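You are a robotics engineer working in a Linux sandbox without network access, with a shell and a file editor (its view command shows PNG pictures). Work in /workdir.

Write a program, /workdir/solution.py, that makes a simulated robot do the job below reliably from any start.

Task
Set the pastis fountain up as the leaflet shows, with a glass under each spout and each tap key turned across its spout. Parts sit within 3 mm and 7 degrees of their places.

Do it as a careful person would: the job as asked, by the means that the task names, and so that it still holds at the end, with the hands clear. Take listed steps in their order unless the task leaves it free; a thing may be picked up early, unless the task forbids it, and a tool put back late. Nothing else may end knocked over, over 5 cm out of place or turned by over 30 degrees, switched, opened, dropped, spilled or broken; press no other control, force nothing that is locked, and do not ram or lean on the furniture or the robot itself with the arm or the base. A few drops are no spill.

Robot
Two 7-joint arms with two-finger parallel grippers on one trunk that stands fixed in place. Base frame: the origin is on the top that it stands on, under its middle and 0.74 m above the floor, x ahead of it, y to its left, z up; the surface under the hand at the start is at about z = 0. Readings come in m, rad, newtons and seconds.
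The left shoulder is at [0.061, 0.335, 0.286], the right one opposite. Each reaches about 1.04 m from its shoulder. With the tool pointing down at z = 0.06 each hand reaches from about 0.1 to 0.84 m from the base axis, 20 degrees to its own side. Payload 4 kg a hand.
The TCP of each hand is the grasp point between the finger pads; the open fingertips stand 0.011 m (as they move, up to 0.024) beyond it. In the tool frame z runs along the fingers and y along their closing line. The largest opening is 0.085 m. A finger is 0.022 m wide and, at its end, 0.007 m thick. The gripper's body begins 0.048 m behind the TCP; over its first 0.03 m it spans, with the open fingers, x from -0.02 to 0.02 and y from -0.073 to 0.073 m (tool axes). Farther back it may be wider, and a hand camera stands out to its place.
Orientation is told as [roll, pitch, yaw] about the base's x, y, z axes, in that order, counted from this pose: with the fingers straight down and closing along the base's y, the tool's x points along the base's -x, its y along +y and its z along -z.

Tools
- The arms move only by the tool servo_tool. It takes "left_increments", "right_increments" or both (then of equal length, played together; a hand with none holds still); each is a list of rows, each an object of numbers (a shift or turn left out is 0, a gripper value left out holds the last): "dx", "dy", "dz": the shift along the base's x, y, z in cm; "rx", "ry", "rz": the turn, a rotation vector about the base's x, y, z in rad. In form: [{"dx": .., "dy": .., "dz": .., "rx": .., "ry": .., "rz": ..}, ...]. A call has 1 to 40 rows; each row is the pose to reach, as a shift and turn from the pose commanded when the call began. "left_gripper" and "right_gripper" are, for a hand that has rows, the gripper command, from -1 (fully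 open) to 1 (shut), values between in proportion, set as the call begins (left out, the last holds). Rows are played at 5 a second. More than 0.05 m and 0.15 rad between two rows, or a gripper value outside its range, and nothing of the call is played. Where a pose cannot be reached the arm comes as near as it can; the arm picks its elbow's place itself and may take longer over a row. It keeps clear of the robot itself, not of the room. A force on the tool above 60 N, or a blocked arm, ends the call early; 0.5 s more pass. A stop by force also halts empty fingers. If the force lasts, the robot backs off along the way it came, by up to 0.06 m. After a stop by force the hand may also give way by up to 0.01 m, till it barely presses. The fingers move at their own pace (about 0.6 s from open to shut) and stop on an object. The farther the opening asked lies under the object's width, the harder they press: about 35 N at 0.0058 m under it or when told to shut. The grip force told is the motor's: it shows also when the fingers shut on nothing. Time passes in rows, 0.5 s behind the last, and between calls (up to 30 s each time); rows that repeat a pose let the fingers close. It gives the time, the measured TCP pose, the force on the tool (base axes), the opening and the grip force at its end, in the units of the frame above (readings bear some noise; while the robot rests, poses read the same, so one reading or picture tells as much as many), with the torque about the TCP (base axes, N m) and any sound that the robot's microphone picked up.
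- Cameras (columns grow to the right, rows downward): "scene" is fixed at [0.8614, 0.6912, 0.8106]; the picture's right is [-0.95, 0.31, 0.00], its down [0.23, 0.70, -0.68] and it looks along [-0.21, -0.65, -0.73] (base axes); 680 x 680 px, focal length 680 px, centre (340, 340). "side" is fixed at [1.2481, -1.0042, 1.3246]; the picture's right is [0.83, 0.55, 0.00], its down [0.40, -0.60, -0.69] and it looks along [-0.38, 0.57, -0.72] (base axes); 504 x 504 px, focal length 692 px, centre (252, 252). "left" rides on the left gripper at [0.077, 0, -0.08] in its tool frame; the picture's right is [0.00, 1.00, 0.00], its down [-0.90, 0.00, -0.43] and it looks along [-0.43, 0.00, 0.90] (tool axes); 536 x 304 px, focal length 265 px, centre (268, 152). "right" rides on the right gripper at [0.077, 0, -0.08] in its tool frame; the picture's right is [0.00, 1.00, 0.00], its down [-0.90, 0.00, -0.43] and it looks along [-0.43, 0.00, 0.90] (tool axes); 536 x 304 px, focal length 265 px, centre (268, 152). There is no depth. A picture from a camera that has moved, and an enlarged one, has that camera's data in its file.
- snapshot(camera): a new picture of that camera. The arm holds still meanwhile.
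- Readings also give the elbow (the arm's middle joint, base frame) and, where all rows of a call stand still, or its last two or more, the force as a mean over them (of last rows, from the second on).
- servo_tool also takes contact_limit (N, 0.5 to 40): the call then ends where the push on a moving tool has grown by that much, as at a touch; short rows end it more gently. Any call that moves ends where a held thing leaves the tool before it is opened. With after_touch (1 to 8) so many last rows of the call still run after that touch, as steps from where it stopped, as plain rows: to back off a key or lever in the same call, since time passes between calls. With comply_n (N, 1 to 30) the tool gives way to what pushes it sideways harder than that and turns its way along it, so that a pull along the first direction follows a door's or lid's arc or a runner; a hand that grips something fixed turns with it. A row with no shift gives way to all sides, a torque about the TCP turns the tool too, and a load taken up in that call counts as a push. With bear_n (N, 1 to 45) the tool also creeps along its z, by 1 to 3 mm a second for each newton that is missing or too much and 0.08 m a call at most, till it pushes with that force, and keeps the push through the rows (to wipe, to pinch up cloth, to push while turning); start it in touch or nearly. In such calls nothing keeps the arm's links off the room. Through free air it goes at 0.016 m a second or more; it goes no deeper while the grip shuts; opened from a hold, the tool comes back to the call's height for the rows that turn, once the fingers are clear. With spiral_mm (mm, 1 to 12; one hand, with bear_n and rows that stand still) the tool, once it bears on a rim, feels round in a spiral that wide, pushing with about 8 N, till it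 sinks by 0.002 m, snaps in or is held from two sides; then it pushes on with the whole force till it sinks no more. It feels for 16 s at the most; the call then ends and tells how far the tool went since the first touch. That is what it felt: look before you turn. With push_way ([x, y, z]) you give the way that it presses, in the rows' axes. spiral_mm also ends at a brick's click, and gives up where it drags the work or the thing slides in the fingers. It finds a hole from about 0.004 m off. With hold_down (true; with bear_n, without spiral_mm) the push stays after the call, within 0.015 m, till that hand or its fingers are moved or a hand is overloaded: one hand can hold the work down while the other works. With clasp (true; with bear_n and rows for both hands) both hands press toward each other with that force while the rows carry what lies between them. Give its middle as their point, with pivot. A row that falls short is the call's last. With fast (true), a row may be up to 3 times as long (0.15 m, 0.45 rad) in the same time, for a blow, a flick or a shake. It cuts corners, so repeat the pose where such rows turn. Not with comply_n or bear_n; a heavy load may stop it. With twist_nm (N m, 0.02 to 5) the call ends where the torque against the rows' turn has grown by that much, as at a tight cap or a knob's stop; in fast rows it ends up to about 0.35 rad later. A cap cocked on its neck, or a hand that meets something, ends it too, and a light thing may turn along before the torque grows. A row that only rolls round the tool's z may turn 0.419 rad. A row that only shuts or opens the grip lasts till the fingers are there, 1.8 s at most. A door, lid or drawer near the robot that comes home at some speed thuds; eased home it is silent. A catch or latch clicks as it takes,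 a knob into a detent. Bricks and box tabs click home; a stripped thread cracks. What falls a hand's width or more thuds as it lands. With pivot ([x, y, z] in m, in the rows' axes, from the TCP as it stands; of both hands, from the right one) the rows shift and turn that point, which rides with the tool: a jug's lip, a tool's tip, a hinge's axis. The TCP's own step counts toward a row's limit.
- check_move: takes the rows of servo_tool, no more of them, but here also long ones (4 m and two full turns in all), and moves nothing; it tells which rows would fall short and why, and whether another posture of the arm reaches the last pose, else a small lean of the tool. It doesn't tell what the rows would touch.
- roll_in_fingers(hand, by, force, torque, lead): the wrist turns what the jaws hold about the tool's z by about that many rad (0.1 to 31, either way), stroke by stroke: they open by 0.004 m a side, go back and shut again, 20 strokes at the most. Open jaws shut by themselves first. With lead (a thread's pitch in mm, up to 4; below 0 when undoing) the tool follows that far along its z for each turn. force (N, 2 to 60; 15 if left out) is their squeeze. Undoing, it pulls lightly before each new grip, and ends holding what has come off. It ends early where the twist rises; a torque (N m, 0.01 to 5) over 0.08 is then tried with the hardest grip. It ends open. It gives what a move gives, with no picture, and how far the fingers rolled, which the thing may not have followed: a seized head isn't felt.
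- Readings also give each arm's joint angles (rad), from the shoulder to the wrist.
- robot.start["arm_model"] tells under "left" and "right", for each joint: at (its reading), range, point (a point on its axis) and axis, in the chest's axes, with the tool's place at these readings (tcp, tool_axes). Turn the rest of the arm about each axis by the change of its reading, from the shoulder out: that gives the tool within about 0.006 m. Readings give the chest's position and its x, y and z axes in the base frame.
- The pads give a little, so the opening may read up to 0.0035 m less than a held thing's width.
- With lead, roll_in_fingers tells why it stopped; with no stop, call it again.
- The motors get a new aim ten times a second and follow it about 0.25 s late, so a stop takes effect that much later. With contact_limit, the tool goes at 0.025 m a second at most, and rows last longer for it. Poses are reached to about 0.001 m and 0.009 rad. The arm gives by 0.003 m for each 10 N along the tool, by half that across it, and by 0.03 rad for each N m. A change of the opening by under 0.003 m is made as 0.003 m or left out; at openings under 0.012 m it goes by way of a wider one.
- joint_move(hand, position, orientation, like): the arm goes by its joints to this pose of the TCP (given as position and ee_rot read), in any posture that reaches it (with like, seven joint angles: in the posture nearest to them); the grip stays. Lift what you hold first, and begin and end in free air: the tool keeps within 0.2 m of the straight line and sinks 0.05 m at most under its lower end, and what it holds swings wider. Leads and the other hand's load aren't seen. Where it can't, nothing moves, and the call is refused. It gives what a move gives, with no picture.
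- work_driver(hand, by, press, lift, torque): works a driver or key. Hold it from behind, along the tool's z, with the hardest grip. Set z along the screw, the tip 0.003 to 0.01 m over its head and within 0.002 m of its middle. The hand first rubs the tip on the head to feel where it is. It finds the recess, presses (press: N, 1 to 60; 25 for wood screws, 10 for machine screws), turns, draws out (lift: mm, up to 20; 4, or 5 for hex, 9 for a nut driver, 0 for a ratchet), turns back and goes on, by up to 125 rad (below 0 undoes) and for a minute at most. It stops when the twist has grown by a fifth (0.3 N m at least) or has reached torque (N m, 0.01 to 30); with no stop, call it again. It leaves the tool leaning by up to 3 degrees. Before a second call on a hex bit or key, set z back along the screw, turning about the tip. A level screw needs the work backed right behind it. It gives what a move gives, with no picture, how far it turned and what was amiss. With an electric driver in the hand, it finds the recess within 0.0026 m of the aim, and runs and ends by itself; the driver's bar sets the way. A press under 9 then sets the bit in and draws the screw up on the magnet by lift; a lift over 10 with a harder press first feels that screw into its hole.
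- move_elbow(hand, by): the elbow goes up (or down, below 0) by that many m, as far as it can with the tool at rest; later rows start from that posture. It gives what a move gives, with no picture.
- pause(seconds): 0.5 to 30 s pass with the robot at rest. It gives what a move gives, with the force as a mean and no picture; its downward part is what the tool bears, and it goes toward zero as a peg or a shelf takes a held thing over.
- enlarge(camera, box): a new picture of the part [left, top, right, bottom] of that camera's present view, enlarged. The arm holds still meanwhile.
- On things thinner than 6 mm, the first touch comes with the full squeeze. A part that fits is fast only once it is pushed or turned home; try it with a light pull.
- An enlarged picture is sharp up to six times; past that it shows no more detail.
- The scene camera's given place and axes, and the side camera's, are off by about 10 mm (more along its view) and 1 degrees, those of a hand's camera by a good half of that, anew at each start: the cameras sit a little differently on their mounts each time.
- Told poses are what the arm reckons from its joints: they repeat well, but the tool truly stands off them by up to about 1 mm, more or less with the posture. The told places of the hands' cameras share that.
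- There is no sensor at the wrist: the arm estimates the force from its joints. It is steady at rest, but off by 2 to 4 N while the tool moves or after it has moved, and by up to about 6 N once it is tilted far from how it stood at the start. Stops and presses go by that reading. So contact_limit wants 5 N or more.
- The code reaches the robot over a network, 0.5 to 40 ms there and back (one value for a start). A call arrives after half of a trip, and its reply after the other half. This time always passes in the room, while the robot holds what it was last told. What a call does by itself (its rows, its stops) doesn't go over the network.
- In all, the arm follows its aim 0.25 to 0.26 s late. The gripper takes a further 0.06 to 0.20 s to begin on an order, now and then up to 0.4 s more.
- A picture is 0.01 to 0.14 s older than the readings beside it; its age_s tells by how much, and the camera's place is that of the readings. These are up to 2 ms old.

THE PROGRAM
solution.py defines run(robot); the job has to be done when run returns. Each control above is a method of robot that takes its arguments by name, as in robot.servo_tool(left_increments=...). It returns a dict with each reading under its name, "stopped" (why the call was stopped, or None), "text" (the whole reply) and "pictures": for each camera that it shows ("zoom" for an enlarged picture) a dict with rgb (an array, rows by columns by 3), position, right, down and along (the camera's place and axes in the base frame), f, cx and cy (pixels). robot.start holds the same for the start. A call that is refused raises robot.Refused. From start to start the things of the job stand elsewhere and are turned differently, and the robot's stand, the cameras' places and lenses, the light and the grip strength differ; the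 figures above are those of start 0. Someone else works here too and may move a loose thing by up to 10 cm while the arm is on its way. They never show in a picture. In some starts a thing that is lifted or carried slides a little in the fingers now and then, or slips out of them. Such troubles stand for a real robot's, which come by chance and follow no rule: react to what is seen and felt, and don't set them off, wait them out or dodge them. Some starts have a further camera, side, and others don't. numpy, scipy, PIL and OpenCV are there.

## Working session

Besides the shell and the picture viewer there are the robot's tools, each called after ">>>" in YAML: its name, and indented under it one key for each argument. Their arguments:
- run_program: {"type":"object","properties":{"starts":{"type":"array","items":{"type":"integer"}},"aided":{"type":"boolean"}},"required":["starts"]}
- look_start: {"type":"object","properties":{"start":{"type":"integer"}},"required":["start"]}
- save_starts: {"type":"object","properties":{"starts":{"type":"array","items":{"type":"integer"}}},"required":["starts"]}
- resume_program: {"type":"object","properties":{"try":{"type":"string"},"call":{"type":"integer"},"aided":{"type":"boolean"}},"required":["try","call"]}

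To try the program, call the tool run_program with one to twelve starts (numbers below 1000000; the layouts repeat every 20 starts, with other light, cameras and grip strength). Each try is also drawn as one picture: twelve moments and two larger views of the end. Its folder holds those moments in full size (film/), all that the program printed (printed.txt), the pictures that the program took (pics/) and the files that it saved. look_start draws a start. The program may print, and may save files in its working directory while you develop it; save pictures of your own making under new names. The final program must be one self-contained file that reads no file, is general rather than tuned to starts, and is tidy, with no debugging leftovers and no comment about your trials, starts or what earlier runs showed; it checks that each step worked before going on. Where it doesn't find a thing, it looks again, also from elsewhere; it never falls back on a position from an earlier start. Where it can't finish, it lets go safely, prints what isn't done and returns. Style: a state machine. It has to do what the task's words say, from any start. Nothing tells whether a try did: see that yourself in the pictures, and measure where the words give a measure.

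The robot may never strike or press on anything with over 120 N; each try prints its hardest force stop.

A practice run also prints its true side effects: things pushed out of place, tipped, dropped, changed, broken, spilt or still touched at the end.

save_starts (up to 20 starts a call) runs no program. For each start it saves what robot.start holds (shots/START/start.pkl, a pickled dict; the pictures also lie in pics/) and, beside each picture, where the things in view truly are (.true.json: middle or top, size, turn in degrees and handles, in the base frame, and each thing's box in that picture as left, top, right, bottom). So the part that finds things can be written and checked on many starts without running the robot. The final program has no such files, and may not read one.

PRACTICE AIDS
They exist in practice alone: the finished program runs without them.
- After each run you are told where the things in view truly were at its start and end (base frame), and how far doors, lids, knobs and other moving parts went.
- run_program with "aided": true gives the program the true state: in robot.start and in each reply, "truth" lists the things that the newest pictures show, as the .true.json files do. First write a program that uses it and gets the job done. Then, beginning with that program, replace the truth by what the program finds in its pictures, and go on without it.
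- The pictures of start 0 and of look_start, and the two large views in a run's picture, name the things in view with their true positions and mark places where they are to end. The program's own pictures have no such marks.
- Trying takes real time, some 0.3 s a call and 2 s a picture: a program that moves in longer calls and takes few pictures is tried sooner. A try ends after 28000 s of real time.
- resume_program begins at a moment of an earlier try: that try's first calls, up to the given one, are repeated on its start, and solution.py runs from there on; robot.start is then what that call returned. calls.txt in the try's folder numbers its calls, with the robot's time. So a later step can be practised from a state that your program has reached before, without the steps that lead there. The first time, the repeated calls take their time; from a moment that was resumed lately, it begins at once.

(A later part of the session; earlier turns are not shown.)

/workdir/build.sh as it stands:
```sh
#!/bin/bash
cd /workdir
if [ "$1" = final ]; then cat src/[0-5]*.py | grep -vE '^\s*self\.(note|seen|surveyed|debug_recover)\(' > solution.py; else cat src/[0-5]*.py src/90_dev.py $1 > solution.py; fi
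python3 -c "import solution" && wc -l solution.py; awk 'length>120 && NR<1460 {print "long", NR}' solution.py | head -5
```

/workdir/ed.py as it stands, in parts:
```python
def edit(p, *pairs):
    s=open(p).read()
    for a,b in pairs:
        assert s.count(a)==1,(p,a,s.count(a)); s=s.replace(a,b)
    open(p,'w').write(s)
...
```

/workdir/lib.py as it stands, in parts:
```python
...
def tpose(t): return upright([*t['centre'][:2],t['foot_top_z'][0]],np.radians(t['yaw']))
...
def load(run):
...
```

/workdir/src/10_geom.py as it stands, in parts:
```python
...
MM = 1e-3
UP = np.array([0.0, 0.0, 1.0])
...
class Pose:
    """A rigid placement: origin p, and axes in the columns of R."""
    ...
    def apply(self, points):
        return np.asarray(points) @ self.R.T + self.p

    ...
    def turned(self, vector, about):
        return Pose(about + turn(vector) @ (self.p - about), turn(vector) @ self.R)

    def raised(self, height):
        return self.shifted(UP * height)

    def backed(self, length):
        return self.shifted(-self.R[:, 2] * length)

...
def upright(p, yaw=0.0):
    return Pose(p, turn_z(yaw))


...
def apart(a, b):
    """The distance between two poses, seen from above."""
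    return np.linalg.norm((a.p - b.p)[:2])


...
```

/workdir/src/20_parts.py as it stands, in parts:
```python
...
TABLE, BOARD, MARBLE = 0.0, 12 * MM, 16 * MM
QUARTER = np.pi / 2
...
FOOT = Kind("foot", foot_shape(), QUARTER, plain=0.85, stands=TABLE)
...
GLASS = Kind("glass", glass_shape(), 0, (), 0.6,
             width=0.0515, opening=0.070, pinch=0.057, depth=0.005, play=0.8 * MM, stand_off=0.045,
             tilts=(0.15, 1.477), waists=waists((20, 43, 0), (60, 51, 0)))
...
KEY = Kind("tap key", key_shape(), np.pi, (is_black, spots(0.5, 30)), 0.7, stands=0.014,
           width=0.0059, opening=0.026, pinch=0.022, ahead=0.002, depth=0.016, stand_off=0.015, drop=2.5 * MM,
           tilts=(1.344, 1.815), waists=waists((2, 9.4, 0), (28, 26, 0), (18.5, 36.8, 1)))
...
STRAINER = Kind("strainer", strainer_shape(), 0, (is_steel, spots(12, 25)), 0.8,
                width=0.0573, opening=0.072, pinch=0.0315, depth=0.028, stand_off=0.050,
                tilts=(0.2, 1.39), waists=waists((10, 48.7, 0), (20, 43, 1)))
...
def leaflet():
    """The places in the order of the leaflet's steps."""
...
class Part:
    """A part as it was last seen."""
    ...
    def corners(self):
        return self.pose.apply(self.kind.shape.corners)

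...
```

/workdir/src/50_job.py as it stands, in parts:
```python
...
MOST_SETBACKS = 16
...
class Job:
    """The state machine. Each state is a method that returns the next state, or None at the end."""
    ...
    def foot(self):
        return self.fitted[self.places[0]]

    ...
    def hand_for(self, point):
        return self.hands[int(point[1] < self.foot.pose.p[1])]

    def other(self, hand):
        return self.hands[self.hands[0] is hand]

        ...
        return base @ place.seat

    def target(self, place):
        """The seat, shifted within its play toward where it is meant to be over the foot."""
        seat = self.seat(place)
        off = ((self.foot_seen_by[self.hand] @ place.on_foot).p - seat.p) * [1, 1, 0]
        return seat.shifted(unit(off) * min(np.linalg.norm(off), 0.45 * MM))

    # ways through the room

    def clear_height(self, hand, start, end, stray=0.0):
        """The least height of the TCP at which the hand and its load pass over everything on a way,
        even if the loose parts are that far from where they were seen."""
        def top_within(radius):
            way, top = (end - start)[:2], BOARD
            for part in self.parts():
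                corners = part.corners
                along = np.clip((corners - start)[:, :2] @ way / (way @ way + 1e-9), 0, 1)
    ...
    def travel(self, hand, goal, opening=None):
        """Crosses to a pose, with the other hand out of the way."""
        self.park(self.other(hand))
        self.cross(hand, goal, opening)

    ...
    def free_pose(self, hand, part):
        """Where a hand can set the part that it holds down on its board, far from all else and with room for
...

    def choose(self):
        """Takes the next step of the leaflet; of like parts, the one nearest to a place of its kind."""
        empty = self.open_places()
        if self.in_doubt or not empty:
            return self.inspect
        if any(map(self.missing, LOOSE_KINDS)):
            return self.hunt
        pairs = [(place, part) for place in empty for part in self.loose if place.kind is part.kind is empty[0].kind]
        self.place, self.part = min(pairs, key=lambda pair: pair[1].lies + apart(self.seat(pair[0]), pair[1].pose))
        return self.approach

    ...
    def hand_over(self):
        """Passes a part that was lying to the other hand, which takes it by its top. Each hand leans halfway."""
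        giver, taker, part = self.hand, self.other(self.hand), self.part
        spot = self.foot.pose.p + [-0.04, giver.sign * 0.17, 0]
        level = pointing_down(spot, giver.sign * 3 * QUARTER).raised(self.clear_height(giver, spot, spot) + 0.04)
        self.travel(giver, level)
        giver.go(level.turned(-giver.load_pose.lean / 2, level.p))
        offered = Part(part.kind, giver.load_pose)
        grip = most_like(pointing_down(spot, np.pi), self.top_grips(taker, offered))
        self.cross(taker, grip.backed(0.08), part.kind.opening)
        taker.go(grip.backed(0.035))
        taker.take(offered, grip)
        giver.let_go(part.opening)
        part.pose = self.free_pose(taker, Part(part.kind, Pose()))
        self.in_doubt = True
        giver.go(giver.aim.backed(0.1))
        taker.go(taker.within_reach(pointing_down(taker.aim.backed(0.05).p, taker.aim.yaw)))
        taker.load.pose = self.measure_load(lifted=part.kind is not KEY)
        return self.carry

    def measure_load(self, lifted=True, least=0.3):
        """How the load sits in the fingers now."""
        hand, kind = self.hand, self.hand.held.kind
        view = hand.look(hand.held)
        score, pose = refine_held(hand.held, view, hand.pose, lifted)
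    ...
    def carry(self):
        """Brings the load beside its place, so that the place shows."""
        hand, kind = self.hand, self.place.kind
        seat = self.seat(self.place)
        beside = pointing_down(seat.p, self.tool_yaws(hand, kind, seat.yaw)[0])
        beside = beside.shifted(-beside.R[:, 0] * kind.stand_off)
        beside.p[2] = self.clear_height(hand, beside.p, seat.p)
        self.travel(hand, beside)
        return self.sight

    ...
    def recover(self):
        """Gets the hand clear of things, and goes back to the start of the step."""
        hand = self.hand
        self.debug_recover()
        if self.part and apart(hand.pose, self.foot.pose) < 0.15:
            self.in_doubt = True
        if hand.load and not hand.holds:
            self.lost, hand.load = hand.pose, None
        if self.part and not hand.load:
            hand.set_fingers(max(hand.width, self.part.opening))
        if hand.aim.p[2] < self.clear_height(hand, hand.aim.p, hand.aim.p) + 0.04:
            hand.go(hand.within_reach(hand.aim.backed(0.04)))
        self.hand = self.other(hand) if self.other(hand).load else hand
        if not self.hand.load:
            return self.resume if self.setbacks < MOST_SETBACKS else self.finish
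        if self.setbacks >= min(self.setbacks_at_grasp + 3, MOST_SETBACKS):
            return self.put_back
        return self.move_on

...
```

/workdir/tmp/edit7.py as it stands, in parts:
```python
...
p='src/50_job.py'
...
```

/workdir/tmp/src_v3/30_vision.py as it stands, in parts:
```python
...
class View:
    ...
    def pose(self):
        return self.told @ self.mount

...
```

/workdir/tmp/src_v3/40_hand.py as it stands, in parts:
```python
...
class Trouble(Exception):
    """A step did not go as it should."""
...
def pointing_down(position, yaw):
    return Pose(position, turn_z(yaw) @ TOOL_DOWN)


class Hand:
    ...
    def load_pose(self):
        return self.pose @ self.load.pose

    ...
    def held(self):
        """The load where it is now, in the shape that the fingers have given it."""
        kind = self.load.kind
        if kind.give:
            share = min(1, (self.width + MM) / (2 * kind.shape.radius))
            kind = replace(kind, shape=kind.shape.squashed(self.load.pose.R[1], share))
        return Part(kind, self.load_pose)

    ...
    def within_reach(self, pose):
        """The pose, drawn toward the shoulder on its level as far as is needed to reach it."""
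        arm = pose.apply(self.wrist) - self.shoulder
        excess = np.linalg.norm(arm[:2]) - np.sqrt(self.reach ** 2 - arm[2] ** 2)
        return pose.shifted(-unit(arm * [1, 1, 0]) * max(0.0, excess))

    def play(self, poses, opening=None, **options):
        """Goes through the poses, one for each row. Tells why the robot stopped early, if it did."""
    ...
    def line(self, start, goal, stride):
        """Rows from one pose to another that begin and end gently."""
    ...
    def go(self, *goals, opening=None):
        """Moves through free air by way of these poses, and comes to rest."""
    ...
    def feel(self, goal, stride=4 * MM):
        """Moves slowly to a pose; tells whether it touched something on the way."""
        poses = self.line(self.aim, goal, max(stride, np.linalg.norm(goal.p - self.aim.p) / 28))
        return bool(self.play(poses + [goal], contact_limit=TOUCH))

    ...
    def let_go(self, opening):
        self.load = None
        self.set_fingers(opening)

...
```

```bash
cd /workdir; sed -n 303,352p src/50_job.py; cat tmp/89_lay.py; cat tmp/reach.py; cat src/90_dev.py
```

```text
        self.place, self.part = min(pairs, key=lambda pair: pair[1].lies + apart(self.seat(pair[0]), pair[1].pose))
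        return self.approach

    def top_grips(self, hand, part):
        """The tool poses for taking a part by its top and along its axis, the handiest first."""
        kind, pose = part.kind, part.pose
        pinch = kind.pinch if pose.p[2] > MARBLE + 2 * MM else max(kind.pinch, 0.8 * MM)
        over = [kind.ahead, 0, pinch + fingertip(kind.width)]
        return [pointing_down(pose.p + turn_z(yaw) @ over, yaw).turned(pose.lean, pose.p)
                for yaw in self.tool_yaws(hand, kind, pose.stood_up().yaw)]

    def grips(self, hand, part):
        """The tool poses for taking a part, the handiest first: by its top, or by its waist if it lies.
        The tool follows a leaning part only part of the way, and less far at each further try."""
        kind, pose = part.kind, part.pose
        if part.lies:
            waist = pose.apply(UP * part.waist[0])
            tips = max(part.bottom[2] + 2 * MM, waist[2] - 0.012)
            return [pointing_down([*waist[:2], tips + fingertip(part.width)], part.heading + part.waist[2])]
        if part.leans:
            slant = min(pose.tilt, 0.45 / max(part.tries, 1))
            tips = pose.apply(UP * (kind.pinch + 0.011 * np.sin(pose.tilt - slant)))
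            return [pointing_down(tips + UP * fingertip(kind.width), yaw).turned(unit(pose.lean) * slant, tips)
                    for yaw in (part.heading, part.heading + np.pi)]
        return self.top_grips(hand, part)

    def cramp(self, hand, part, grip):
        """How badly the open fingers lack room at a grip; below 0 where they have some."""
        points = np.vstack([other.corners for other in self.parts(but=part)] + (self.holders if part.lies else []))
        return (not hand.reaches(grip.raised(0.05))) - min(room(grip.local(points), part.opening), 0.012)

    def best_grip(self, hand, part):
        return min(self.grips(hand, part), key=lambda grip: self.cramp(hand, part, grip))

    def best_waist(self, hand, part):
        """The first waist of a lying part that leaves the fingers room; at each further try, the next best."""
        def cramp(waist):
            part.waist = waist
            return max(self.cramp(hand, part, self.best_grip(hand, part)), -2 * MM)
        return sorted(part.kind.waists, key=cramp)[(part.tries - 1) % len(part.kind.waists)]

    def in_the_way(self, hand, part):
        """The loose parts that leave the hand no room at this one, and that can be stood elsewhere."""
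        grip = self.best_grip(hand, part)
        return (other for other in self.neighbours(part) if other.kind.stands == BOARD
                and other.tries < part.tries and room(grip.local(other.corners), part.opening) < 0)

    def go_over(self, hand, part):
        """Takes the hand over a part, higher than anything that may have been moved there. Gives the grip."""
        if part.lies:

# dev: lays parts on their sides, to practise the hand-over
BUDGET = 1100; MOST_SETBACKS = 22
_carry = Job.carry
LAY = [(GLASS, 'left'), (GLASS, 'right'), (STRAINER, 'left'), (KEY, 'right')]
def carry(s):
    hand, kind = s.hand, s.hand.load.kind
    rng = np.random.default_rng(int(abs(s.foot.pose.p[0]) * 1e6) + s.robot.n + 5)
    if (kind, hand.side) in LAY and hand.aim.p[2] < 0.14 and s.part.pose.tilt < 0.1 and s.setbacks_at_grasp == s.setbacks and sum(p.kind is GLASS for p in s.loose if s.hand_for(p.middle) is hand) == 0:
        LAY.remove((kind, hand.side))
        spot = s.free_pose(hand, Part(kind, Pose()))
        down = upright(spot.p, 0) @ Pose(); tool = pointing_down(spot.p + UP * (hand.aim.p[2] - hand.load_pose.p[2]), hand.sign * 0.3 + rng.uniform(0, 1.2) * hand.sign)
        s.travel(hand, tool.raised(0.04))
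        tilted = hand.aim.turned(hand.aim.R[:, 1] * -(1.15 if kind is STRAINER else 0.7), hand.aim.p)
        if tilted.apply(hand.lens.p)[2] < hand.aim.turned(hand.aim.R[:, 1] * 0.7, hand.aim.p).apply(hand.lens.p)[2]:
            tilted = hand.aim.turned(hand.aim.R[:, 1] * (1.15 if kind is STRAINER else 0.7), hand.aim.p)
        hand.go(tilted)
        hand.feel(hand.aim.raised(BOARD + 0.002 - hand.held.corners[:, 2].min()))
        print('LAY', kind.name, s.robot.n)
        load = hand.load; hand.let_go(0.085); hand.go(hand.aim.backed(0.08)); hand.load = load
        hand.load_width = 0.1
        raise Trouble('laid')
    return _carry(s)
carry.__name__ = 'carry'
Job.carry = carry
_run = run
def run(robot):
    import contextlib
    with contextlib.redirect_stdout(io.StringIO()) as out: _run(robot)
    open('all.txt', 'w').write(out.getvalue())
    print('\n'.join(l for l in out.getvalue().split('\n') if not l.startswith(('  ', 'carry: laid'))))
from lib import *
class R: pass
for s in range(60,80):
    st=pickle.load(open(f'shots/{s}/start.pkl','rb')); r=R(); r.start=st
    j=Job(r)
    t=[t for t in json.load(open(f'shots/{s}/pics/000_scene.true.json'))['things'] if t['name']=='fountain foot'][0]
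    j.fitted[j.places[0]]=Part(FOOT,tpose(t)); line=[]
    for place in j.places[1:]:
        kind=place.kind; seat=j.seat(place)
        for hand in j.hands:
            hand.width=kind.width
            grip=j.top_grips(hand,Part(kind,upright([0,0,0.05])))[0]
            hand.load=Part(kind,grip.inverse()@upright([0,0,0.05]))
            b=pointing_down(seat.p,j.tool_yaws(hand,kind,seat.yaw)[0]); c=b
            b=b.shifted(-b.R[:,0]*kind.stand_off); b.p[2]=j.clear_height(hand,b.p,seat.p)
            c=c.raised(b.p[2]-c.p[2])
            ex=[apart(hand.within_reach(q),q)*1000 for q in (b,c)]
            if max(ex)>0: line.append(f'{hand.side[0]}:{kind.name}@{(seat.p-j.foot.pose.p)[:2].round(2)}z{b.p[2]:.2f} {ex[0]:.0f}/{ex[1]:.0f}')
        j.fitted[place]=Part(kind,seat)
    print(s,t['centre'][:2],line)
print(hand.reach,hand.wrist,hand.shoulder)


# ================================================================ development only
import pickle, traceback, io
np.set_printoptions(precision=4, suppress=True, linewidth=200)
NAMES = {'fountain foot': FOOT, 'fountain stem': STEM, 'pastis glass': GLASS, 'tap crown': CROWN, 'tap key': KEY, 'red seal': SEAL, 'glass globe': GLOBE, 'ice strainer': STRAINER, 'fountain lid': LID}
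LOG = []; TRACE = []; BUDGET = 800
class Spy:
    def __init__(s, robot):
        s.r = robot; s.start = robot.start; s.Refused = robot.Refused; s.n = 0; s.truth = robot.start.get('truth'); s.t = 0
    def __getattr__(s, name):
        def call(**kw):
            if s.n > BUDGET: raise SystemError('call budget')
            r = getattr(s.r, name)(**kw); s.n += 1
            s.t = r.get('t', s.t)
            if r.get('truth'): s.truth = r['truth']
            TRACE.append((s.n, name, {k: v for k, v in r.items() if k not in ('pictures', 'text', 'arm_model')}))
            for p in r['pictures'].values(): p['call'] = s.n; p['truth'] = r.get('truth')
            for l in r['text'].split('\n'):
                if l and not any(l.startswith(k) for k in ('t:', 'left_', 'right_', 'chest', 'taken')) and 'joints allow' not in l and 'times; it' not in l: print(f'   |{s.n}|', l)
            return r
        return call
_init = View.__init__
def _vinit(s, picture, mount=None):
    _init(s, picture, mount); s.picture = picture
View.__init__ = _vinit
def pack(v):
    p = dict(v.picture); p['rgb'] = cv2.imencode('.png', p['rgb'])[1]
    return dict(picture=p, mount=(v.mount.p, v.mount.R), free=cv2.imencode('.png', v.free)[1])
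def tpose(t): return upright([*t['centre'][:2], t['foot_top_z'][0]], np.radians(t['yaw']))
NOTES = io.StringIO()
def note(s, *a): print(f'[{s.robot.n} t{s.robot.t}]', *[round(float(x), 4) if isinstance(x, (float, np.floating)) else x for x in a], file=NOTES)
def seen(s, tag, kind, pose, view, score, others=(), before=None):
    extra = []; views = view if isinstance(view, list) else [view]; view = views[0]
    if before is not None: extra += ['moved', ((pose.p - before.p) / MM).round(2), np.degrees(turn_between(before.R, pose.R)).round(1)]
    ts = [t for t in view.picture.get('truth') or [] if t['name'] in NAMES and NAMES[t['name']].name == kind.name]
    if ts:
        mid = pose.apply(kind.shape.middle); t = min(ts, key=lambda t: np.linalg.norm(t['centre'] - mid)); extra += ['truth', t['centre'], t['foot_top_z'], t['yaw'], t.get('tilt'), 'err', ((mid - t['centre']) / MM).round(1)]
    s.note(tag, kind.name, round(score, 2), pose.p, round(np.degrees(pose.yaw), 1), f't{np.degrees(pose.tilt):.1f}', *extra)
    LOG.append(dict(tag=tag, kind=kind.name, pose=(pose.p, pose.R), before=before and (before.p, before.R), views=[pack(v) for v in views], score=score, others=[(o.kind.name, o.pose.p, o.pose.R) for o in others], call=s.robot.n))
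Job.note, Job.seen = note, seen
def surveyed(s, centre, views):
    LOG.append(dict(tag='survey', centre=centre, views=[pack(v) for v in views], foot=(s.foot.pose.p, s.foot.pose.R), call=s.robot.n, others=[(o.kind.name, o.pose.p, o.pose.R) for o in s.parts()]))
def debug_recover(s):
    s.note('recover at', s.hand.pose.p, s.hand.width, s.hand.squeeze); print('   at call', s.robot.n)
Job.surveyed, Job.debug_recover = surveyed, debug_recover
def run(robot):
    try: Job(Spy(robot)).run()
    except Exception: print(traceback.format_exc()[-700:])
    open('notes.txt', 'w').write(NOTES.getvalue()); pickle.dump(LOG, open('log.pkl', 'wb')); pickle.dump(TRACE, open('trace.pkl', 'wb'))
```

```bash
cd /workdir; python tmp/reach.py 2>&1 | cut -c1-330; python - <<'E'
import json
for s in range(60,80):
    T=json.load(open(f'shots/{s}/pics/000_scene.true.json'))['things']
    f=[t for t in T if t['name']=='fountain foot'][0]['centre']
    out=[]
    for t in T:
        if t['name'] not in('fountain foot',): out.append(f"{t['name'].split()[-1][:5]}({t['centre'][0]-f[0]:.2f},{t['centre'][1]-f[1]:.2f})")
    if s<66: print(s,f[:2],' '.join(out))
E
```

```text
60 [0.583, 0.046] ['r:glass@[0.06 0.05]z0.22 35/44', 'r:tap key@[0.05 0.04]z0.20 17/17', 'r:strainer@[0. 0.]z0.32 0/8', 'r:lid@[0. 0.]z0.33 2/12']
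61 [0.583, 0.038] ['r:glass@[0.05 0.06]z0.22 28/37', 'r:tap key@[0.04 0.04]z0.20 14/11', 'r:strainer@[0. 0.]z0.32 0/3', 'r:lid@[0. 0.]z0.33 0/7']
62 [0.575, 0.05] ['r:glass@[0.06 0.06]z0.22 28/39', 'r:tap key@[0.04 0.04]z0.20 14/12', 'r:strainer@[0. 0.]z0.32 0/3', 'r:lid@[0. 0.]z0.33 0/8']
63 [0.577, 0.043] ['r:glass@[0.06 0.05]z0.22 22/32', 'r:tap key@[0.05 0.04]z0.20 6/5', 'r:lid@[0. 0.]z0.33 0/0']
64 [0.609, 0.053] ['l:glass@[ 0.06 -0.05]z0.22 6/10', 'r:glass@[ 0.06 -0.05]z0.21 2/6', 'r:glass@[0.05 0.06]z0.22 58/67', 'r:tap key@[0.04 0.04]z0.20 44/41', 'r:globe@[0. 0.]z0.29 6/19', 'r:strainer@[0. 0.]z0.32 24/33', 'r:lid@[0. 0.]z0.33 28/37']
65 [0.572, 0.052] ['r:glass@[0.05 0.06]z0.22 24/36', 'r:tap key@[0.04 0.05]z0.20 13/9', 'r:strainer@[0. 0.]z0.32 0/2', 'r:lid@[0. 0.]z0.33 0/6']
66 [0.554, 0.041] ['r:glass@[0.06 0.06]z0.22 1/12']
67 [0.566, 0.044] ['r:glass@[0.06 0.05]z0.22 19/28', 'r:tap key@[0.05 0.04]z0.20 2/2']
68 [0.606, 0.047] ['l:glass@[ 0.05 -0.07]z0.22 0/4', 'r:glass@[0.07 0.05]z0.22 55/63', 'r:tap key@[0.05 0.03]z0.20 36/36', 'r:globe@[0. 0.]z0.29 0/12', 'r:strainer@[0. 0.]z0.32 18/27', 'r:lid@[0. 0.]z0.33 22/31']
69 [0.568, 0.049] ['r:glass@[0.06 0.05]z0.22 23/33', 'r:tap key@[0.04 0.04]z0.20 8/7', 'r:lid@[0. 0.]z0.33 0/2']
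70 [0.577, 0.036] ['r:glass@[0.06 0.06]z0.22 22/32', 'r:tap key@[0.04 0.04]z0.20 8/5', 'r:lid@[0. 0.]z0.33 0/1']
71 [0.571, 0.034] ['r:glass@[0.06 0.06]z0.22 17/26', 'r:tap key@[0.04 0.04]z0.20 2/0']
72 [0.608, 0.056] ['l:glass@[ 0.06 -0.05]z0.22 2/5', 'r:glass@[ 0.06 -0.05]z0.21 4/7', 'r:glass@[0.05 0.06]z0.22 58/68', 'r:tap key@[0.04 0.04]z0.20 45/42', 'r:globe@[0. 0.]z0.29 6/19', 'r:strainer@[0. 0.]z0.32 25/34', 'r:lid@[0. 0.]z0.33 29/38']
73 [0.575, 0.057] ['r:glass@[0.06 0.05]z0.22 34/44', 'r:tap key@[0.05 0.04]z0.20 17/17', 'r:strainer@[0. 0.]z0.32 0/8', 'r:lid@[0. 0.]z0.33 2/12']
74 [0.601, 0.048] ['l:glass@[ 0.06 -0.06]z0.22 0/4', 'r:glass@[0.06 0.06]z0.22 49/58', 'r:tap key@[0.04 0.04]z0.20 34/31', 'r:globe@[0. 0.]z0.29 0/9', 'r:strainer@[0. 0.]z0.32 14/23', 'r:lid@[0. 0.]z0.33 19/28']
75 [0.579, 0.043] ['r:glass@[0.06 0.05]z0.22 30/39', 'r:tap key@[0.05 0.04]z0.20 13/12', 'r:strainer@[0. 0.]z0.32 0/3', 'r:lid@[0. 0.]z0.33 0/7']
76 [0.565, 0.04] ['r:glass@[0.06 0.05]z0.22 16/26', 'r:tap key@[0.04 0.04]z0.20 0/0']
77 [0.564, 0.032] ['r:glass@[0.06 0.06]z0.22 10/19']
78 [0.584, 0.036] ['r:glass@[0.05 0.06]z0.22 28/37', 'r:tap key@[0.04 0.04]z0.20 14/11', 'r:strainer@[0. 0.]z0.32 0/3', 'r:lid@[0. 0.]z0.33 0/7']
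79 [0.579, 0.055] ['r:glass@[0.06 0.05]z0.22 35/46', 'r:tap key@[0.05 0.04]z0.20 20/19', 'r:strainer@[0. 0.]z0.32 0/10', 'r:lid@[0. 0.]z0.33 4/14']
0.7272959883046097 [-0.     -0.     -0.3095] [ 0.0572 -0.3347  0.2857]
60 [0.583, 0.046] stem(0.11,-0.19) glass(-0.08,0.39) glass(0.11,-0.37) glass(0.11,-0.28) glass(0.01,0.38) crown(-0.03,-0.23) key(0.13,0.38) key(0.03,-0.36) key(-0.03,-0.36) key(0.10,0.32) seal(-0.10,-0.35) globe(-0.06,0.25) strai(0.05,0.21) lid(0.13,0.25) leafl(-0.28,-0.16)
61 [0.583, 0.038] stem(0.11,-0.19) glass(-0.08,0.38) glass(0.11,-0.37) glass(0.11,-0.28) glass(0.01,0.38) crown(-0.03,-0.23) key(0.13,0.37) key(0.03,-0.36) key(-0.03,-0.36) key(0.10,0.31) seal(-0.10,-0.35) globe(-0.06,0.25) strai(0.04,0.20) lid(0.12,0.24) board(0.01,-0.28)
62 [0.575, 0.05] stem(0.12,-0.20) glass(-0.13,0.38) glass(0.12,-0.38) glass(0.12,-0.29) glass(-0.04,0.37) crown(-0.02,-0.24) key(0.08,0.37) key(0.03,-0.38) key(-0.03,-0.38) key(0.05,0.31) seal(-0.10,-0.36) globe(-0.11,0.24) strai(0.00,0.20) lid(0.08,0.24) board(0.01,-0.29)
63 [0.577, 0.043] stem(0.11,-0.19) glass(-0.13,0.39) glass(0.11,-0.37) glass(0.11,-0.28) glass(-0.04,0.39) crown(-0.03,-0.23) key(0.08,0.40) key(0.03,-0.36) key(-0.03,-0.36) key(0.05,0.34) seal(-0.10,-0.35) globe(-0.11,0.26) strai(0.00,0.22) lid(0.08,0.27) board(0.01,-0.28)
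64 [0.609, 0.053] stem(0.08,-0.21) glass(-0.16,0.36) glass(0.09,-0.38) glass(0.08,-0.29) glass(-0.07,0.37) crown(-0.06,-0.25) key(0.05,0.39) key(0.00,-0.38) key(-0.06,-0.39) key(0.03,0.33) seal(-0.13,-0.38) globe(-0.12,0.23) strai(-0.01,0.21) lid(0.07,0.26) leafl(-0.31,-0.18)
65 [0.572, 0.052] stem(0.12,-0.20) glass(-0.09,0.39) glass(0.12,-0.38) glass(0.12,-0.29) glass(-0.00,0.39) crown(-0.02,-0.23) key(0.12,0.40) key(0.03,-0.37) key(-0.03,-0.37) key(0.09,0.34) seal(-0.10,-0.36) globe(-0.07,0.26) strai(0.05,0.22) lid(0.12,0.27) leafl(-0.26,-0.16)
```

View /workdir/start0/pics/000_scene.png

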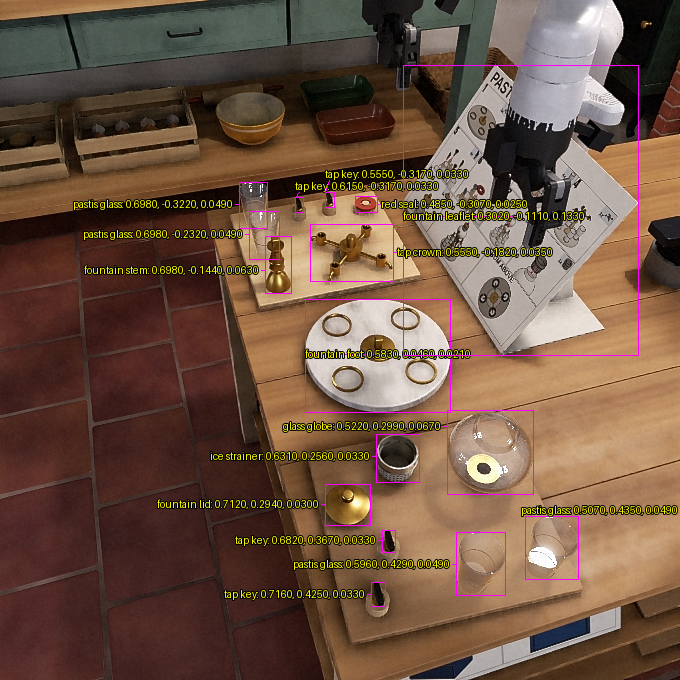

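```bash
cd /workdir; cp -r src tmp/src_v3b; python - <<'E'
from ed import *
edit('src/50_job.py',
('''    def choose(self):
        """Takes the next step of the leaflet; of like parts, the one nearest to a place of its kind."""
''','''    def effort(self, place, part):
        """Ranks the ways to go on. Far places are filled first, since either hand can reach the near ones."""
        seat, hand = self.seat(place), self.hand_for(part.middle)
        hand = self.other(hand) if part.lies else hand
        return not self.can_fit(hand, place), part.lies, apart(seat, part.pose) - 3 * seat.p[0]

    def choose(self):
        """Takes the next step of the leaflet."""
'''),
('''key=lambda pair: pair[1].lies + apart(self.seat(pair[0]), pair[1].pose))''','''key=lambda pair: self.effort(*pair))'''),
('''    # ways through the room
''','''    def can_fit(self, hand, place):
        """Whether a hand's arm is long enough to hold a part over a place."""
        kind = place.kind
        over = pointing_down(self.seat(place).p + UP * (kind.depth + kind.pinch + 0.045), 0.0)
        return apart(hand.within_reach(over), over) < 8 * MM

    # ways through the room
'''),
('''        """Passes a part that was lying to the other hand, which takes it by its top. Each hand leans halfway."""
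''','''        """Passes a part that was lying to the other hand, which takes it by its top. Each hand leans halfway.
        If that hand cannot reach the part's place, it stands the part where the first can take it again."""
'''),
('''        taker.load.pose = self.measure_load(lifted=part.kind is not KEY)
        return self.carry
''','''        taker.load.pose = self.measure_load(lifted=part.kind is not KEY)
        if self.can_fit(taker, self.place) or part.kind.stands != BOARD:
            return self.carry
        spot = self.foot.pose.p + [-0.17, giver.sign * 0.08, 0]
        part.pose = upright(spot, (pointing_down(spot, taker.sign * QUARTER) @ taker.load.pose).yaw)
        return self.put_back
'''),
('''            hand.go(hand.within_reach(hand.aim.backed(0.04)))
''','''            clear = hand.within_reach(hand.aim.backed(0.04))
            hand.play(hand.line(hand.aim, clear, 0.025) + [clear])
'''),
)
E
cat > tmp/reach2.py <<'E'
from lib import *
class R: pass
for s in range(60,80):
    st=pickle.load(open(f'shots/{s}/start.pkl','rb')); r=R(); r.start=st
    j=Job(r)
    t=[t for t in json.load(open(f'shots/{s}/pics/000_scene.true.json'))['things'] if t['name']=='fountain foot'][0]
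    j.fitted[j.places[0]]=Part(FOOT,tpose(t)); line=[]
    for place in j.places[1:]:
        kind=place.kind; seat=j.seat(place)
        for hand in j.hands:
            over = pointing_down(seat.p + UP * (kind.depth + kind.pinch + 0.045), 0.0)
            e=apart(hand.within_reach(over), over)*1000
            if e>0: line.append(f'{hand.side[0]}:{kind.name}@{(seat.p-j.foot.pose.p)[:2].round(2)} z{over.p[2]:.2f} {e:.0f}')
        j.fitted[place]=Part(kind,seat)
    print(s,t['centre'][:2],line)
E
./build.sh; python tmp/reach2.py; sed -n '/^def refine(/,/^def refine_held/p' src/30_vision.py
```

```text
1707 solution.py
60 [0.583, 0.046] ['r:glass@[0.06 0.05] z0.12 17', 'r:tap key@[0.05 0.04] z0.20 17', 'r:strainer@[0. 0.] z0.32 11', 'r:lid@[0. 0.] z0.33 13']
61 [0.583, 0.038] ['r:glass@[0.05 0.06] z0.12 11', 'r:tap key@[0.04 0.04] z0.20 11', 'r:strainer@[0. 0.] z0.32 6', 'r:lid@[0. 0.] z0.33 8']
62 [0.575, 0.05] ['r:glass@[0.06 0.06] z0.12 12', 'r:tap key@[0.04 0.04] z0.20 12', 'r:strainer@[0. 0.] z0.32 6', 'r:lid@[0. 0.] z0.33 8']
63 [0.577, 0.043] ['r:glass@[0.06 0.05] z0.12 5', 'r:tap key@[0.05 0.04] z0.20 5', 'r:lid@[0. 0.] z0.33 1']
64 [0.609, 0.053] ['r:glass@[0.05 0.06] z0.12 41', 'r:tap key@[0.04 0.04] z0.20 41', 'r:globe@[0. 0.] z0.30 21', 'r:strainer@[0. 0.] z0.32 36', 'r:lid@[0. 0.] z0.33 38']
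65 [0.572, 0.052] ['r:glass@[0.05 0.06] z0.12 9', 'r:tap key@[0.04 0.05] z0.20 9', 'r:strainer@[0. 0.] z0.32 5', 'r:lid@[0. 0.] z0.33 7']
66 [0.554, 0.041] []
67 [0.566, 0.044] ['r:glass@[0.06 0.05] z0.12 2', 'r:tap key@[0.05 0.04] z0.20 2']
68 [0.606, 0.047] ['r:glass@[0.07 0.05] z0.12 36', 'r:tap key@[0.05 0.03] z0.20 36', 'r:globe@[0. 0.] z0.30 15', 'r:strainer@[0. 0.] z0.32 30', 'r:lid@[0. 0.] z0.33 32']
69 [0.568, 0.049] ['r:glass@[0.06 0.05] z0.12 6', 'r:tap key@[0.04 0.04] z0.20 7', 'r:strainer@[0. 0.] z0.32 1', 'r:lid@[0. 0.] z0.33 3']
70 [0.577, 0.036] ['r:glass@[0.06 0.06] z0.12 5', 'r:tap key@[0.04 0.04] z0.20 5', 'r:lid@[0. 0.] z0.33 2']
71 [0.571, 0.034] []
72 [0.608, 0.056] ['r:glass@[0.05 0.06] z0.12 41', 'r:tap key@[0.04 0.04] z0.20 42', 'r:globe@[0. 0.] z0.30 22', 'r:strainer@[0. 0.] z0.32 37', 'r:lid@[0. 0.] z0.33 39']
73 [0.575, 0.057] ['r:glass@[0.06 0.05] z0.12 17', 'r:tap key@[0.05 0.04] z0.20 17', 'r:strainer@[0. 0.] z0.32 11', 'r:lid@[0. 0.] z0.33 13']
74 [0.601, 0.048] ['r:glass@[0.06 0.06] z0.12 31', 'r:tap key@[0.04 0.04] z0.20 32', 'r:globe@[0. 0.] z0.30 12', 'r:strainer@[0. 0.] z0.32 26', 'r:lid@[0. 0.] z0.33 28']
75 [0.579, 0.043] ['r:glass@[0.06 0.05] z0.12 12', 'r:tap key@[0.05 0.04] z0.20 12', 'r:strainer@[0. 0.] z0.32 6', 'r:lid@[0. 0.] z0.33 8']
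76 [0.565, 0.04] []
77 [0.564, 0.032] []
78 [0.584, 0.036] ['r:glass@[0.05 0.06] z0.12 11', 'r:tap key@[0.04 0.04] z0.20 11', 'r:strainer@[0. 0.] z0.32 6', 'r:lid@[0. 0.] z0.33 8']
79 [0.579, 0.055] ['r:glass@[0.06 0.05] z0.12 19', 'r:tap key@[0.05 0.04] z0.20 19', 'r:strainer@[0. 0.] z0.32 13', 'r:lid@[0. 0.] z0.33 15']
def refine(part, views, others=(), least=0.75):
    """The exact pose of a part that rests on something, from a pose that is some mm off."""
    kind, shape = part.kind, part.kind.shape
    turns = kind.period or part.lies
    yaws = np.arange(-3, 4) * 1.5 * MM / shape.radius if turns else [0.0]
    poses = [part.pose.turned(UP * yaw, part.middle) for yaw in yaws]
    pose = sweep(shape, poses, grid(8 * MM, 0.5 * MM), views, 0.4 * MM, others, least)
    if kind is STEM:
        poses = [pose.turned(pose.R[:, 2] * yaw, pose.p) for yaw in np.arange(0, QUARTER, 0.05)]
        pose = sweep(Shape(shape.bodies[1]), poses, np.zeros((1, 3)), views, 0.0)
    return fit(shape, pose, views, standing(2 * MM, 0.05 if turns else 1e-4), 1.5 * MM, others)


def held_key_poses(pose, view, tool, lifted):
    """The poses that agree with the near end of a held key's wing, where brass gives way to black.
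    Little else of the key shows. Once lifted, it may have slid down the pads and pitched."""
    wing = (pose.apply(KEY.shape.bodies[1].corners) - view.pose.p) @ tool.R
    x, _, z = wing[np.argmax(wing[:, 0] / wing[:, 2])]
    gaps, found = np.arange(12, -16, -0.08) * MM, []
    for aside in wing[:, 1].mean() + np.linspace(-1.5, 1.5, 7) * MM:
        line = view.pose.p + (np.outer(gaps, [1, 0, 0]) + [x, aside, z]) @ tool.R.T
        colours = ndimage.gaussian_filter1d(view.image[view.cells(view.project(line))], 2, axis=0)
        change = np.linalg.norm(np.gradient(np.sqrt(colours), axis=0), axis=1)
        brass = np.flatnonzero(0.8 * colours[:, 0] - colours[:, 2] > 18).max(initial=0)
        found.append(gaps[np.argmax(change * (np.abs(gaps - gaps[brass]) < 0.5 * MM))])
    gap = np.median(found)
    if not lifted or gap < 0:
        return [pose.shifted(tool.R[:, 0] * gap)]
    down = -gap * z / (x + gap)
    slid, pitches = pose.shifted(tool.R[:, 2] * down), np.linspace(-1, 1, 11) * min(0.07, 0.02 * down / MM)
    return [slid.turned(tool.R[:, 1] * pitch, slid.apply(UP * 30 * MM)) for pitch in pitches]


def refine_held(part, view, tool, lifted):
```

```bash
cd /workdir; python - <<'E'
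from ed import *
edit('src/50_job.py',
('''        kind = place.kind
        over = pointing_down(self.seat(place).p + UP * (kind.depth + kind.pinch + 0.045), 0.0)
        return apart(hand.within_reach(over), over) < 8 * MM
''','''        top = max(part.corners[:, 2].max() for part in self.fitted.values())
        over = pointing_down([*self.seat(place).p[:2], top + place.kind.pinch + 0.04], 0.0)
        return apart(hand.within_reach(over), over) < 6 * MM
'''))
edit('tmp/reach2.py',
('''            over = pointing_down(seat.p + UP * (kind.depth + kind.pinch + 0.045), 0.0)
''','''            top = max(part.corners[:, 2].max() for part in j.fitted.values())
            over = pointing_down([*seat.p[:2], top + kind.pinch + 0.04], 0.0)
'''))
E
./build.sh; python tmp/reach2.py | grep -E '^(60|64|68|72|76)'; cat runs/046*/printed.txt | tail -40; ls -d runs/04[3-6]*
```

```text
1707 solution.py
60 [0.583, 0.046] ['r:glass@[0.06 0.05] z0.22 44', 'r:tap key@[0.05 0.04] z0.22 23', 'r:strainer@[0. 0.] z0.32 8', 'r:lid@[0. 0.] z0.32 10']
64 [0.609, 0.053] ['l:glass@[ 0.06 -0.05] z0.22 9', 'r:glass@[ 0.06 -0.05] z0.22 10', 'r:glass@[0.05 0.06] z0.22 67', 'r:tap key@[ 0.04 -0.04] z0.22 3', 'r:tap key@[0.04 0.04] z0.22 47', 'r:globe@[0. 0.] z0.29 19', 'r:strainer@[0. 0.] z0.32 33', 'r:lid@[0. 0.] z0.32 35']
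68 [0.606, 0.047] ['l:glass@[ 0.05 -0.07] z0.22 4', 'r:glass@[0.07 0.05] z0.22 63', 'r:tap key@[0.05 0.03] z0.22 42', 'r:globe@[0. 0.] z0.29 13', 'r:strainer@[0. 0.] z0.32 27', 'r:lid@[0. 0.] z0.32 29']
72 [0.608, 0.056] ['l:glass@[ 0.06 -0.05] z0.22 5', 'r:glass@[ 0.06 -0.05] z0.22 12', 'r:glass@[0.05 0.06] z0.22 68', 'r:tap key@[ 0.04 -0.04] z0.22 5', 'r:tap key@[0.04 0.04] z0.22 48', 'r:globe@[0. 0.] z0.29 20', 'r:strainer@[0. 0.] z0.32 34', 'r:lid@[0. 0.] z0.32 36']
76 [0.565, 0.04] ['r:glass@[0.06 0.05] z0.22 25', 'r:tap key@[0.04 0.04] z0.22 5']
carry: the right hand did not get there: out of reach
carry: the right hand did not get there: out of reach
carry: the right hand did not get there: out of reach
carry: the right hand did not get there: out of reach
carry: the right hand did not get there: out of reach
carry: the right hand did not get there: out of reach
carry: the right hand did not get there: out of reach
carry: the right hand did not get there: out of reach
carry: the right hand did not get there: out of reach
carry: the right hand did not get there: out of reach
carry: the right hand did not get there: out of reach
carry: the right hand did not get there: out of reach
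carry: the right hand did not get there: out of reach
carry: the right hand did not get there: out of reach
carry: the right hand did not get there: out of reach
Not done: glass, crown, tap key, tap key, tap key, tap key, seal, globe, strainer, lid

LAY glass 127
carry: the left hand did not get there: out of reach
recover: the left hand did not get there: out of reach
recover: the left hand did not get there: out of reach
recover: the left hand did not get there: out of reach
recover: the left hand did not get there: out of reach
recover: the left hand did not get there: out of reach
recover: the left hand did not get there: out of reach
recover: the left hand did not get there: out of reach
LAY glass 166
carry: the right hand did not get there: out of reach
descend: the glass is not where it was
carry: the right hand did not get there: out of reach
carry: the right hand did not get there: out of reach
carry: the right hand did not get there: out of reach
carry: the right hand did not get there: out of reach
carry: the right hand did not get there: out of reach
carry: the right hand did not get there: out of reach
carry: the right hand did not get there: out of reach
carry: the right hand did not get there: out of reach
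carry: the right hand did not get there: out of reach
Not done: glass, crown, tap key, tap key, tap key, tap key, seal, globe, strainer, lid

runs/043_start122
runs/044_start122
runs/045_start123
runs/045_start124
runs/045_start125
runs/045_start126
runs/046_start127
runs/046_start128
runs/046_start129
```

```bash
cd /workdir; python - <<'E'
from ed import *
edit('src/50_job.py',
('''    def can_fit(self, hand, place):
        """Whether a hand's arm is long enough to hold a part over a place."""
''','''    def stretch(self, hand, place):
        """How far a hand must go beyond its easy reach to carry a part to a place."""
'''),
('''        return apart(hand.within_reach(over), over) < 6 * MM
''','''        return apart(hand.within_reach(over), over)
'''),
('''return not self.can_fit(hand, place), part.lies,''','''return self.stretch(hand, place) > 0.015, part.lies,'''),
('''if self.can_fit(taker, self.place) or''','''if self.stretch(taker, self.place) < 3 * MM or'''),
('''        self.travel(hand, beside)
''','''        self.travel(hand, hand.within_reach(beside))
'''))
E
cat > tmp/89_lay.py <<'E'

# dev: lays parts on their sides, to practise the hand-over
BUDGET = 1100; MOST_SETBACKS = 22
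_carry = Job.carry
LAY = [(GLASS, 'left'), (STRAINER, 'left'), (KEY, 'left')]
def carry(s):
    hand, kind = s.hand, s.hand.load.kind
    rng = np.random.default_rng(int(abs(s.foot.pose.p[0]) * 1e6) + s.robot.n + 5)
    if (kind, hand.side) in LAY and hand.aim.p[2] < 0.14 and s.part.pose.tilt < 0.1 and s.setbacks_at_grasp == s.setbacks:
        LAY.remove((kind, hand.side))
        spot = s.free_pose(hand, Part(kind, Pose()))
        tool = pointing_down(spot.p + UP * (hand.aim.p[2] - hand.load_pose.p[2]), np.pi - rng.uniform(0, 0.8))
        s.travel(hand, tool.raised(0.04))
        a = 1.15 if kind is STRAINER else 0.6
        tilted = max((hand.aim.turned(hand.aim.R[:, 1] * b, hand.aim.p) for b in (a, -a)), key=lambda t: t.apply(hand.lens.p)[2])
        hand.go(tilted)
        hand.feel(hand.aim.raised(BOARD + 0.002 - hand.held.corners[:, 2].min()))
        print('LAY', kind.name, s.robot.n)
        load = hand.load; hand.let_go(0.085); hand.go(hand.aim.backed(0.08)); hand.load = load
        hand.load_width = 0.1
        raise Trouble('laid')
    return _carry(s)
carry.__name__ = 'carry'
Job.carry = carry
_run = run
def run(robot):
    import contextlib
    with contextlib.redirect_stdout(io.StringIO()) as out: _run(robot)
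    open('all.txt', 'w').write(out.getvalue())
    print('\n'.join(l for l in out.getvalue().split('\n') if not l.startswith(('  ', 'carry: laid'))))
E
./build.sh tmp/89_lay.py
```

```text
1737 solution.py
```

>>> run_program:
  starts: [132,135]

```text
start 132: the program ran to its end; ended at 1892 s after 580 calls; force stops 0; side effects: none; picture: runs/047_start132/film.png
truly, at the start (base frame, m): fountain foot middle [0.608, 0.056, 0.021], turned 93.0 degrees; fountain stem middle [0.69, -0.147, 0.063], turned 92.0 degrees; pastis glass middle [0.459, 0.413, 0.049], turned 93.0 degrees; pastis glass middle [0.696, -0.325, 0.049], turned 92.0 degrees; pastis glass middle [0.693, -0.235, 0.049], turned 92.0 degrees; pastis glass middle [0.549, 0.417, 0.049], turned 93.0 degrees; tap crown middle [0.548, -0.19, 0.035], turned 92.0 degrees; tap key middle [0.668, 0.427, 0.033], turned 93.0 degrees; tap key middle [0.613, -0.323, 0.033], turned 92.0 degrees; tap key middle [0.553, -0.325, 0.033], turned 92.0 degrees; tap key middle [0.641, 0.366, 0.033], turned 93.0 degrees; red seal middle [0.483, -0.318, 0.025], turned 92.0 degrees; glass globe middle [0.49, 0.279, 0.067], turned 93.0 degrees; ice strainer middle [0.603, 0.249, 0.033], turned 93.0 degrees; fountain lid middle [0.679, 0.297, 0.03], turned 93.0 degrees; fountain leaflet middle [0.283, -0.157, 0.133], turned 80.0 degrees
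truly, at the end (base frame, m): fountain foot middle [0.608, 0.056, 0.021], turned 93.0 degrees; fountain stem middle [0.609, 0.056, 0.071], turned 93.0 degrees; pastis glass middle [0.662, 0.116, 0.053], turned 92.0 degrees; pastis glass middle [0.555, -0.003, 0.053], turned 93.0 degrees; pastis glass middle [0.669, 0.003, 0.053], turned 92.0 degrees; pastis glass middle [0.549, 0.11, 0.053], turned 72.0 degrees; tap crown middle [0.609, 0.055, 0.131], turned 93.0 degrees; tap key middle [0.668, 0.427, 0.033], turned 93.0 degrees; tap key middle [0.613, -0.323, 0.033], turned 92.0 degrees; tap key middle [0.553, -0.325, 0.033], turned 92.0 degrees; tap key middle [0.549, 0.413, 0.021], turned 163.0 degrees; red seal middle [0.483, -0.318, 0.025], turned 92.0 degrees; glass globe middle [0.49, 0.279, 0.067], turned 93.0 degrees; ice strainer middle [0.603, 0.249, 0.033], turned 93.0 degrees; fountain lid middle [0.679, 0.297, 0.03], turned 93.0 degrees; dark fountain parts board middle [0.568, 0.328, 0.015], turned 93.0 degrees
LAY glass 114
LAY tap key 257
hunt: the tap key is not found
hunt: the tap key is not found
hunt: the tap key is not found
hunt: the tap key is not found
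hunt: the tap key is not found
Not done: tap key, tap key, tap key, tap key, seal, globe, strainer, lid

start 135: the program ran to its end; ended at 1953 s after 604 calls; force stops 0; side effects: none; picture: runs/047_start135/film.png
truly, at the start (base frame, m): fountain foot middle [0.579, 0.043, 0.021], turned 84.0 degrees; fountain stem middle [0.698, -0.144, 0.063], turned 90.0 degrees; pastis glass middle [0.47, 0.43, 0.049], turned 92.0 degrees; pastis glass middle [0.698, -0.322, 0.049], turned 90.0 degrees; pastis glass middle [0.698, -0.232, 0.049], turned 90.0 degrees; pastis glass middle [0.56, 0.433, 0.049], turned 92.0 degrees; tap crown middle [0.555, -0.182, 0.035], turned 90.0 degrees; tap key middle [0.679, 0.443, 0.033], turned 92.0 degrees; tap key middle [0.615, -0.317, 0.033], turned 90.0 degrees; tap key middle [0.555, -0.317, 0.033], turned 90.0 degrees; tap key middle [0.652, 0.382, 0.033], turned 92.0 degrees; red seal middle [0.485, -0.307, 0.025], turned 90.0 degrees; glass globe middle [0.5, 0.296, 0.067], turned 92.0 degrees; ice strainer middle [0.613, 0.265, 0.033], turned 92.0 degrees; fountain lid middle [0.689, 0.312, 0.03], turned 92.0 degrees; fountain leaflet middle [0.307, -0.164, 0.133], turned 92.0 degrees
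truly, at the end (base frame, m): fountain foot middle [0.579, 0.043, 0.021], turned 84.0 degrees; fountain stem middle [0.579, 0.043, 0.071], turned 84.0 degrees; pastis glass middle [0.641, 0.093, 0.053], turned 138.0 degrees; pastis glass middle [0.517, -0.008, 0.053], turned 91.0 degrees; pastis glass middle [0.63, -0.019, 0.053], turned 91.0 degrees; pastis glass middle [0.528, 0.105, 0.053], turned 72.0 degrees; tap crown middle [0.58, 0.043, 0.131], turned 85.0 degrees; tap key middle [0.679, 0.443, 0.033], turned 92.0 degrees; tap key middle [0.615, -0.317, 0.033], turned 90.0 degrees; tap key middle [0.555, -0.317, 0.033], turned 90.0 degrees; tap key middle [0.578, 0.401, 0.021], turned 164.0 degrees; red seal middle [0.485, -0.307, 0.025], turned 90.0 degrees; glass globe middle [0.506, 0.297, 0.067], turned 96.0 degrees; ice strainer middle [0.613, 0.265, 0.033], turned 92.0 degrees; fountain lid middle [0.689, 0.312, 0.03], turned 92.0 degrees; dark fountain parts board middle [0.578, 0.344, 0.015], turned 92.0 degrees
descend: the glass is not where it was
LAY glass 121
LAY tap key 295
hunt: the tap key is not found
hunt: the tap key is not found
hunt: the tap key is not found
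hunt: the tap key is not found
hunt: the tap key is not found
Not done: tap key, tap key, tap key, tap key, seal, globe, strainer, lid
```

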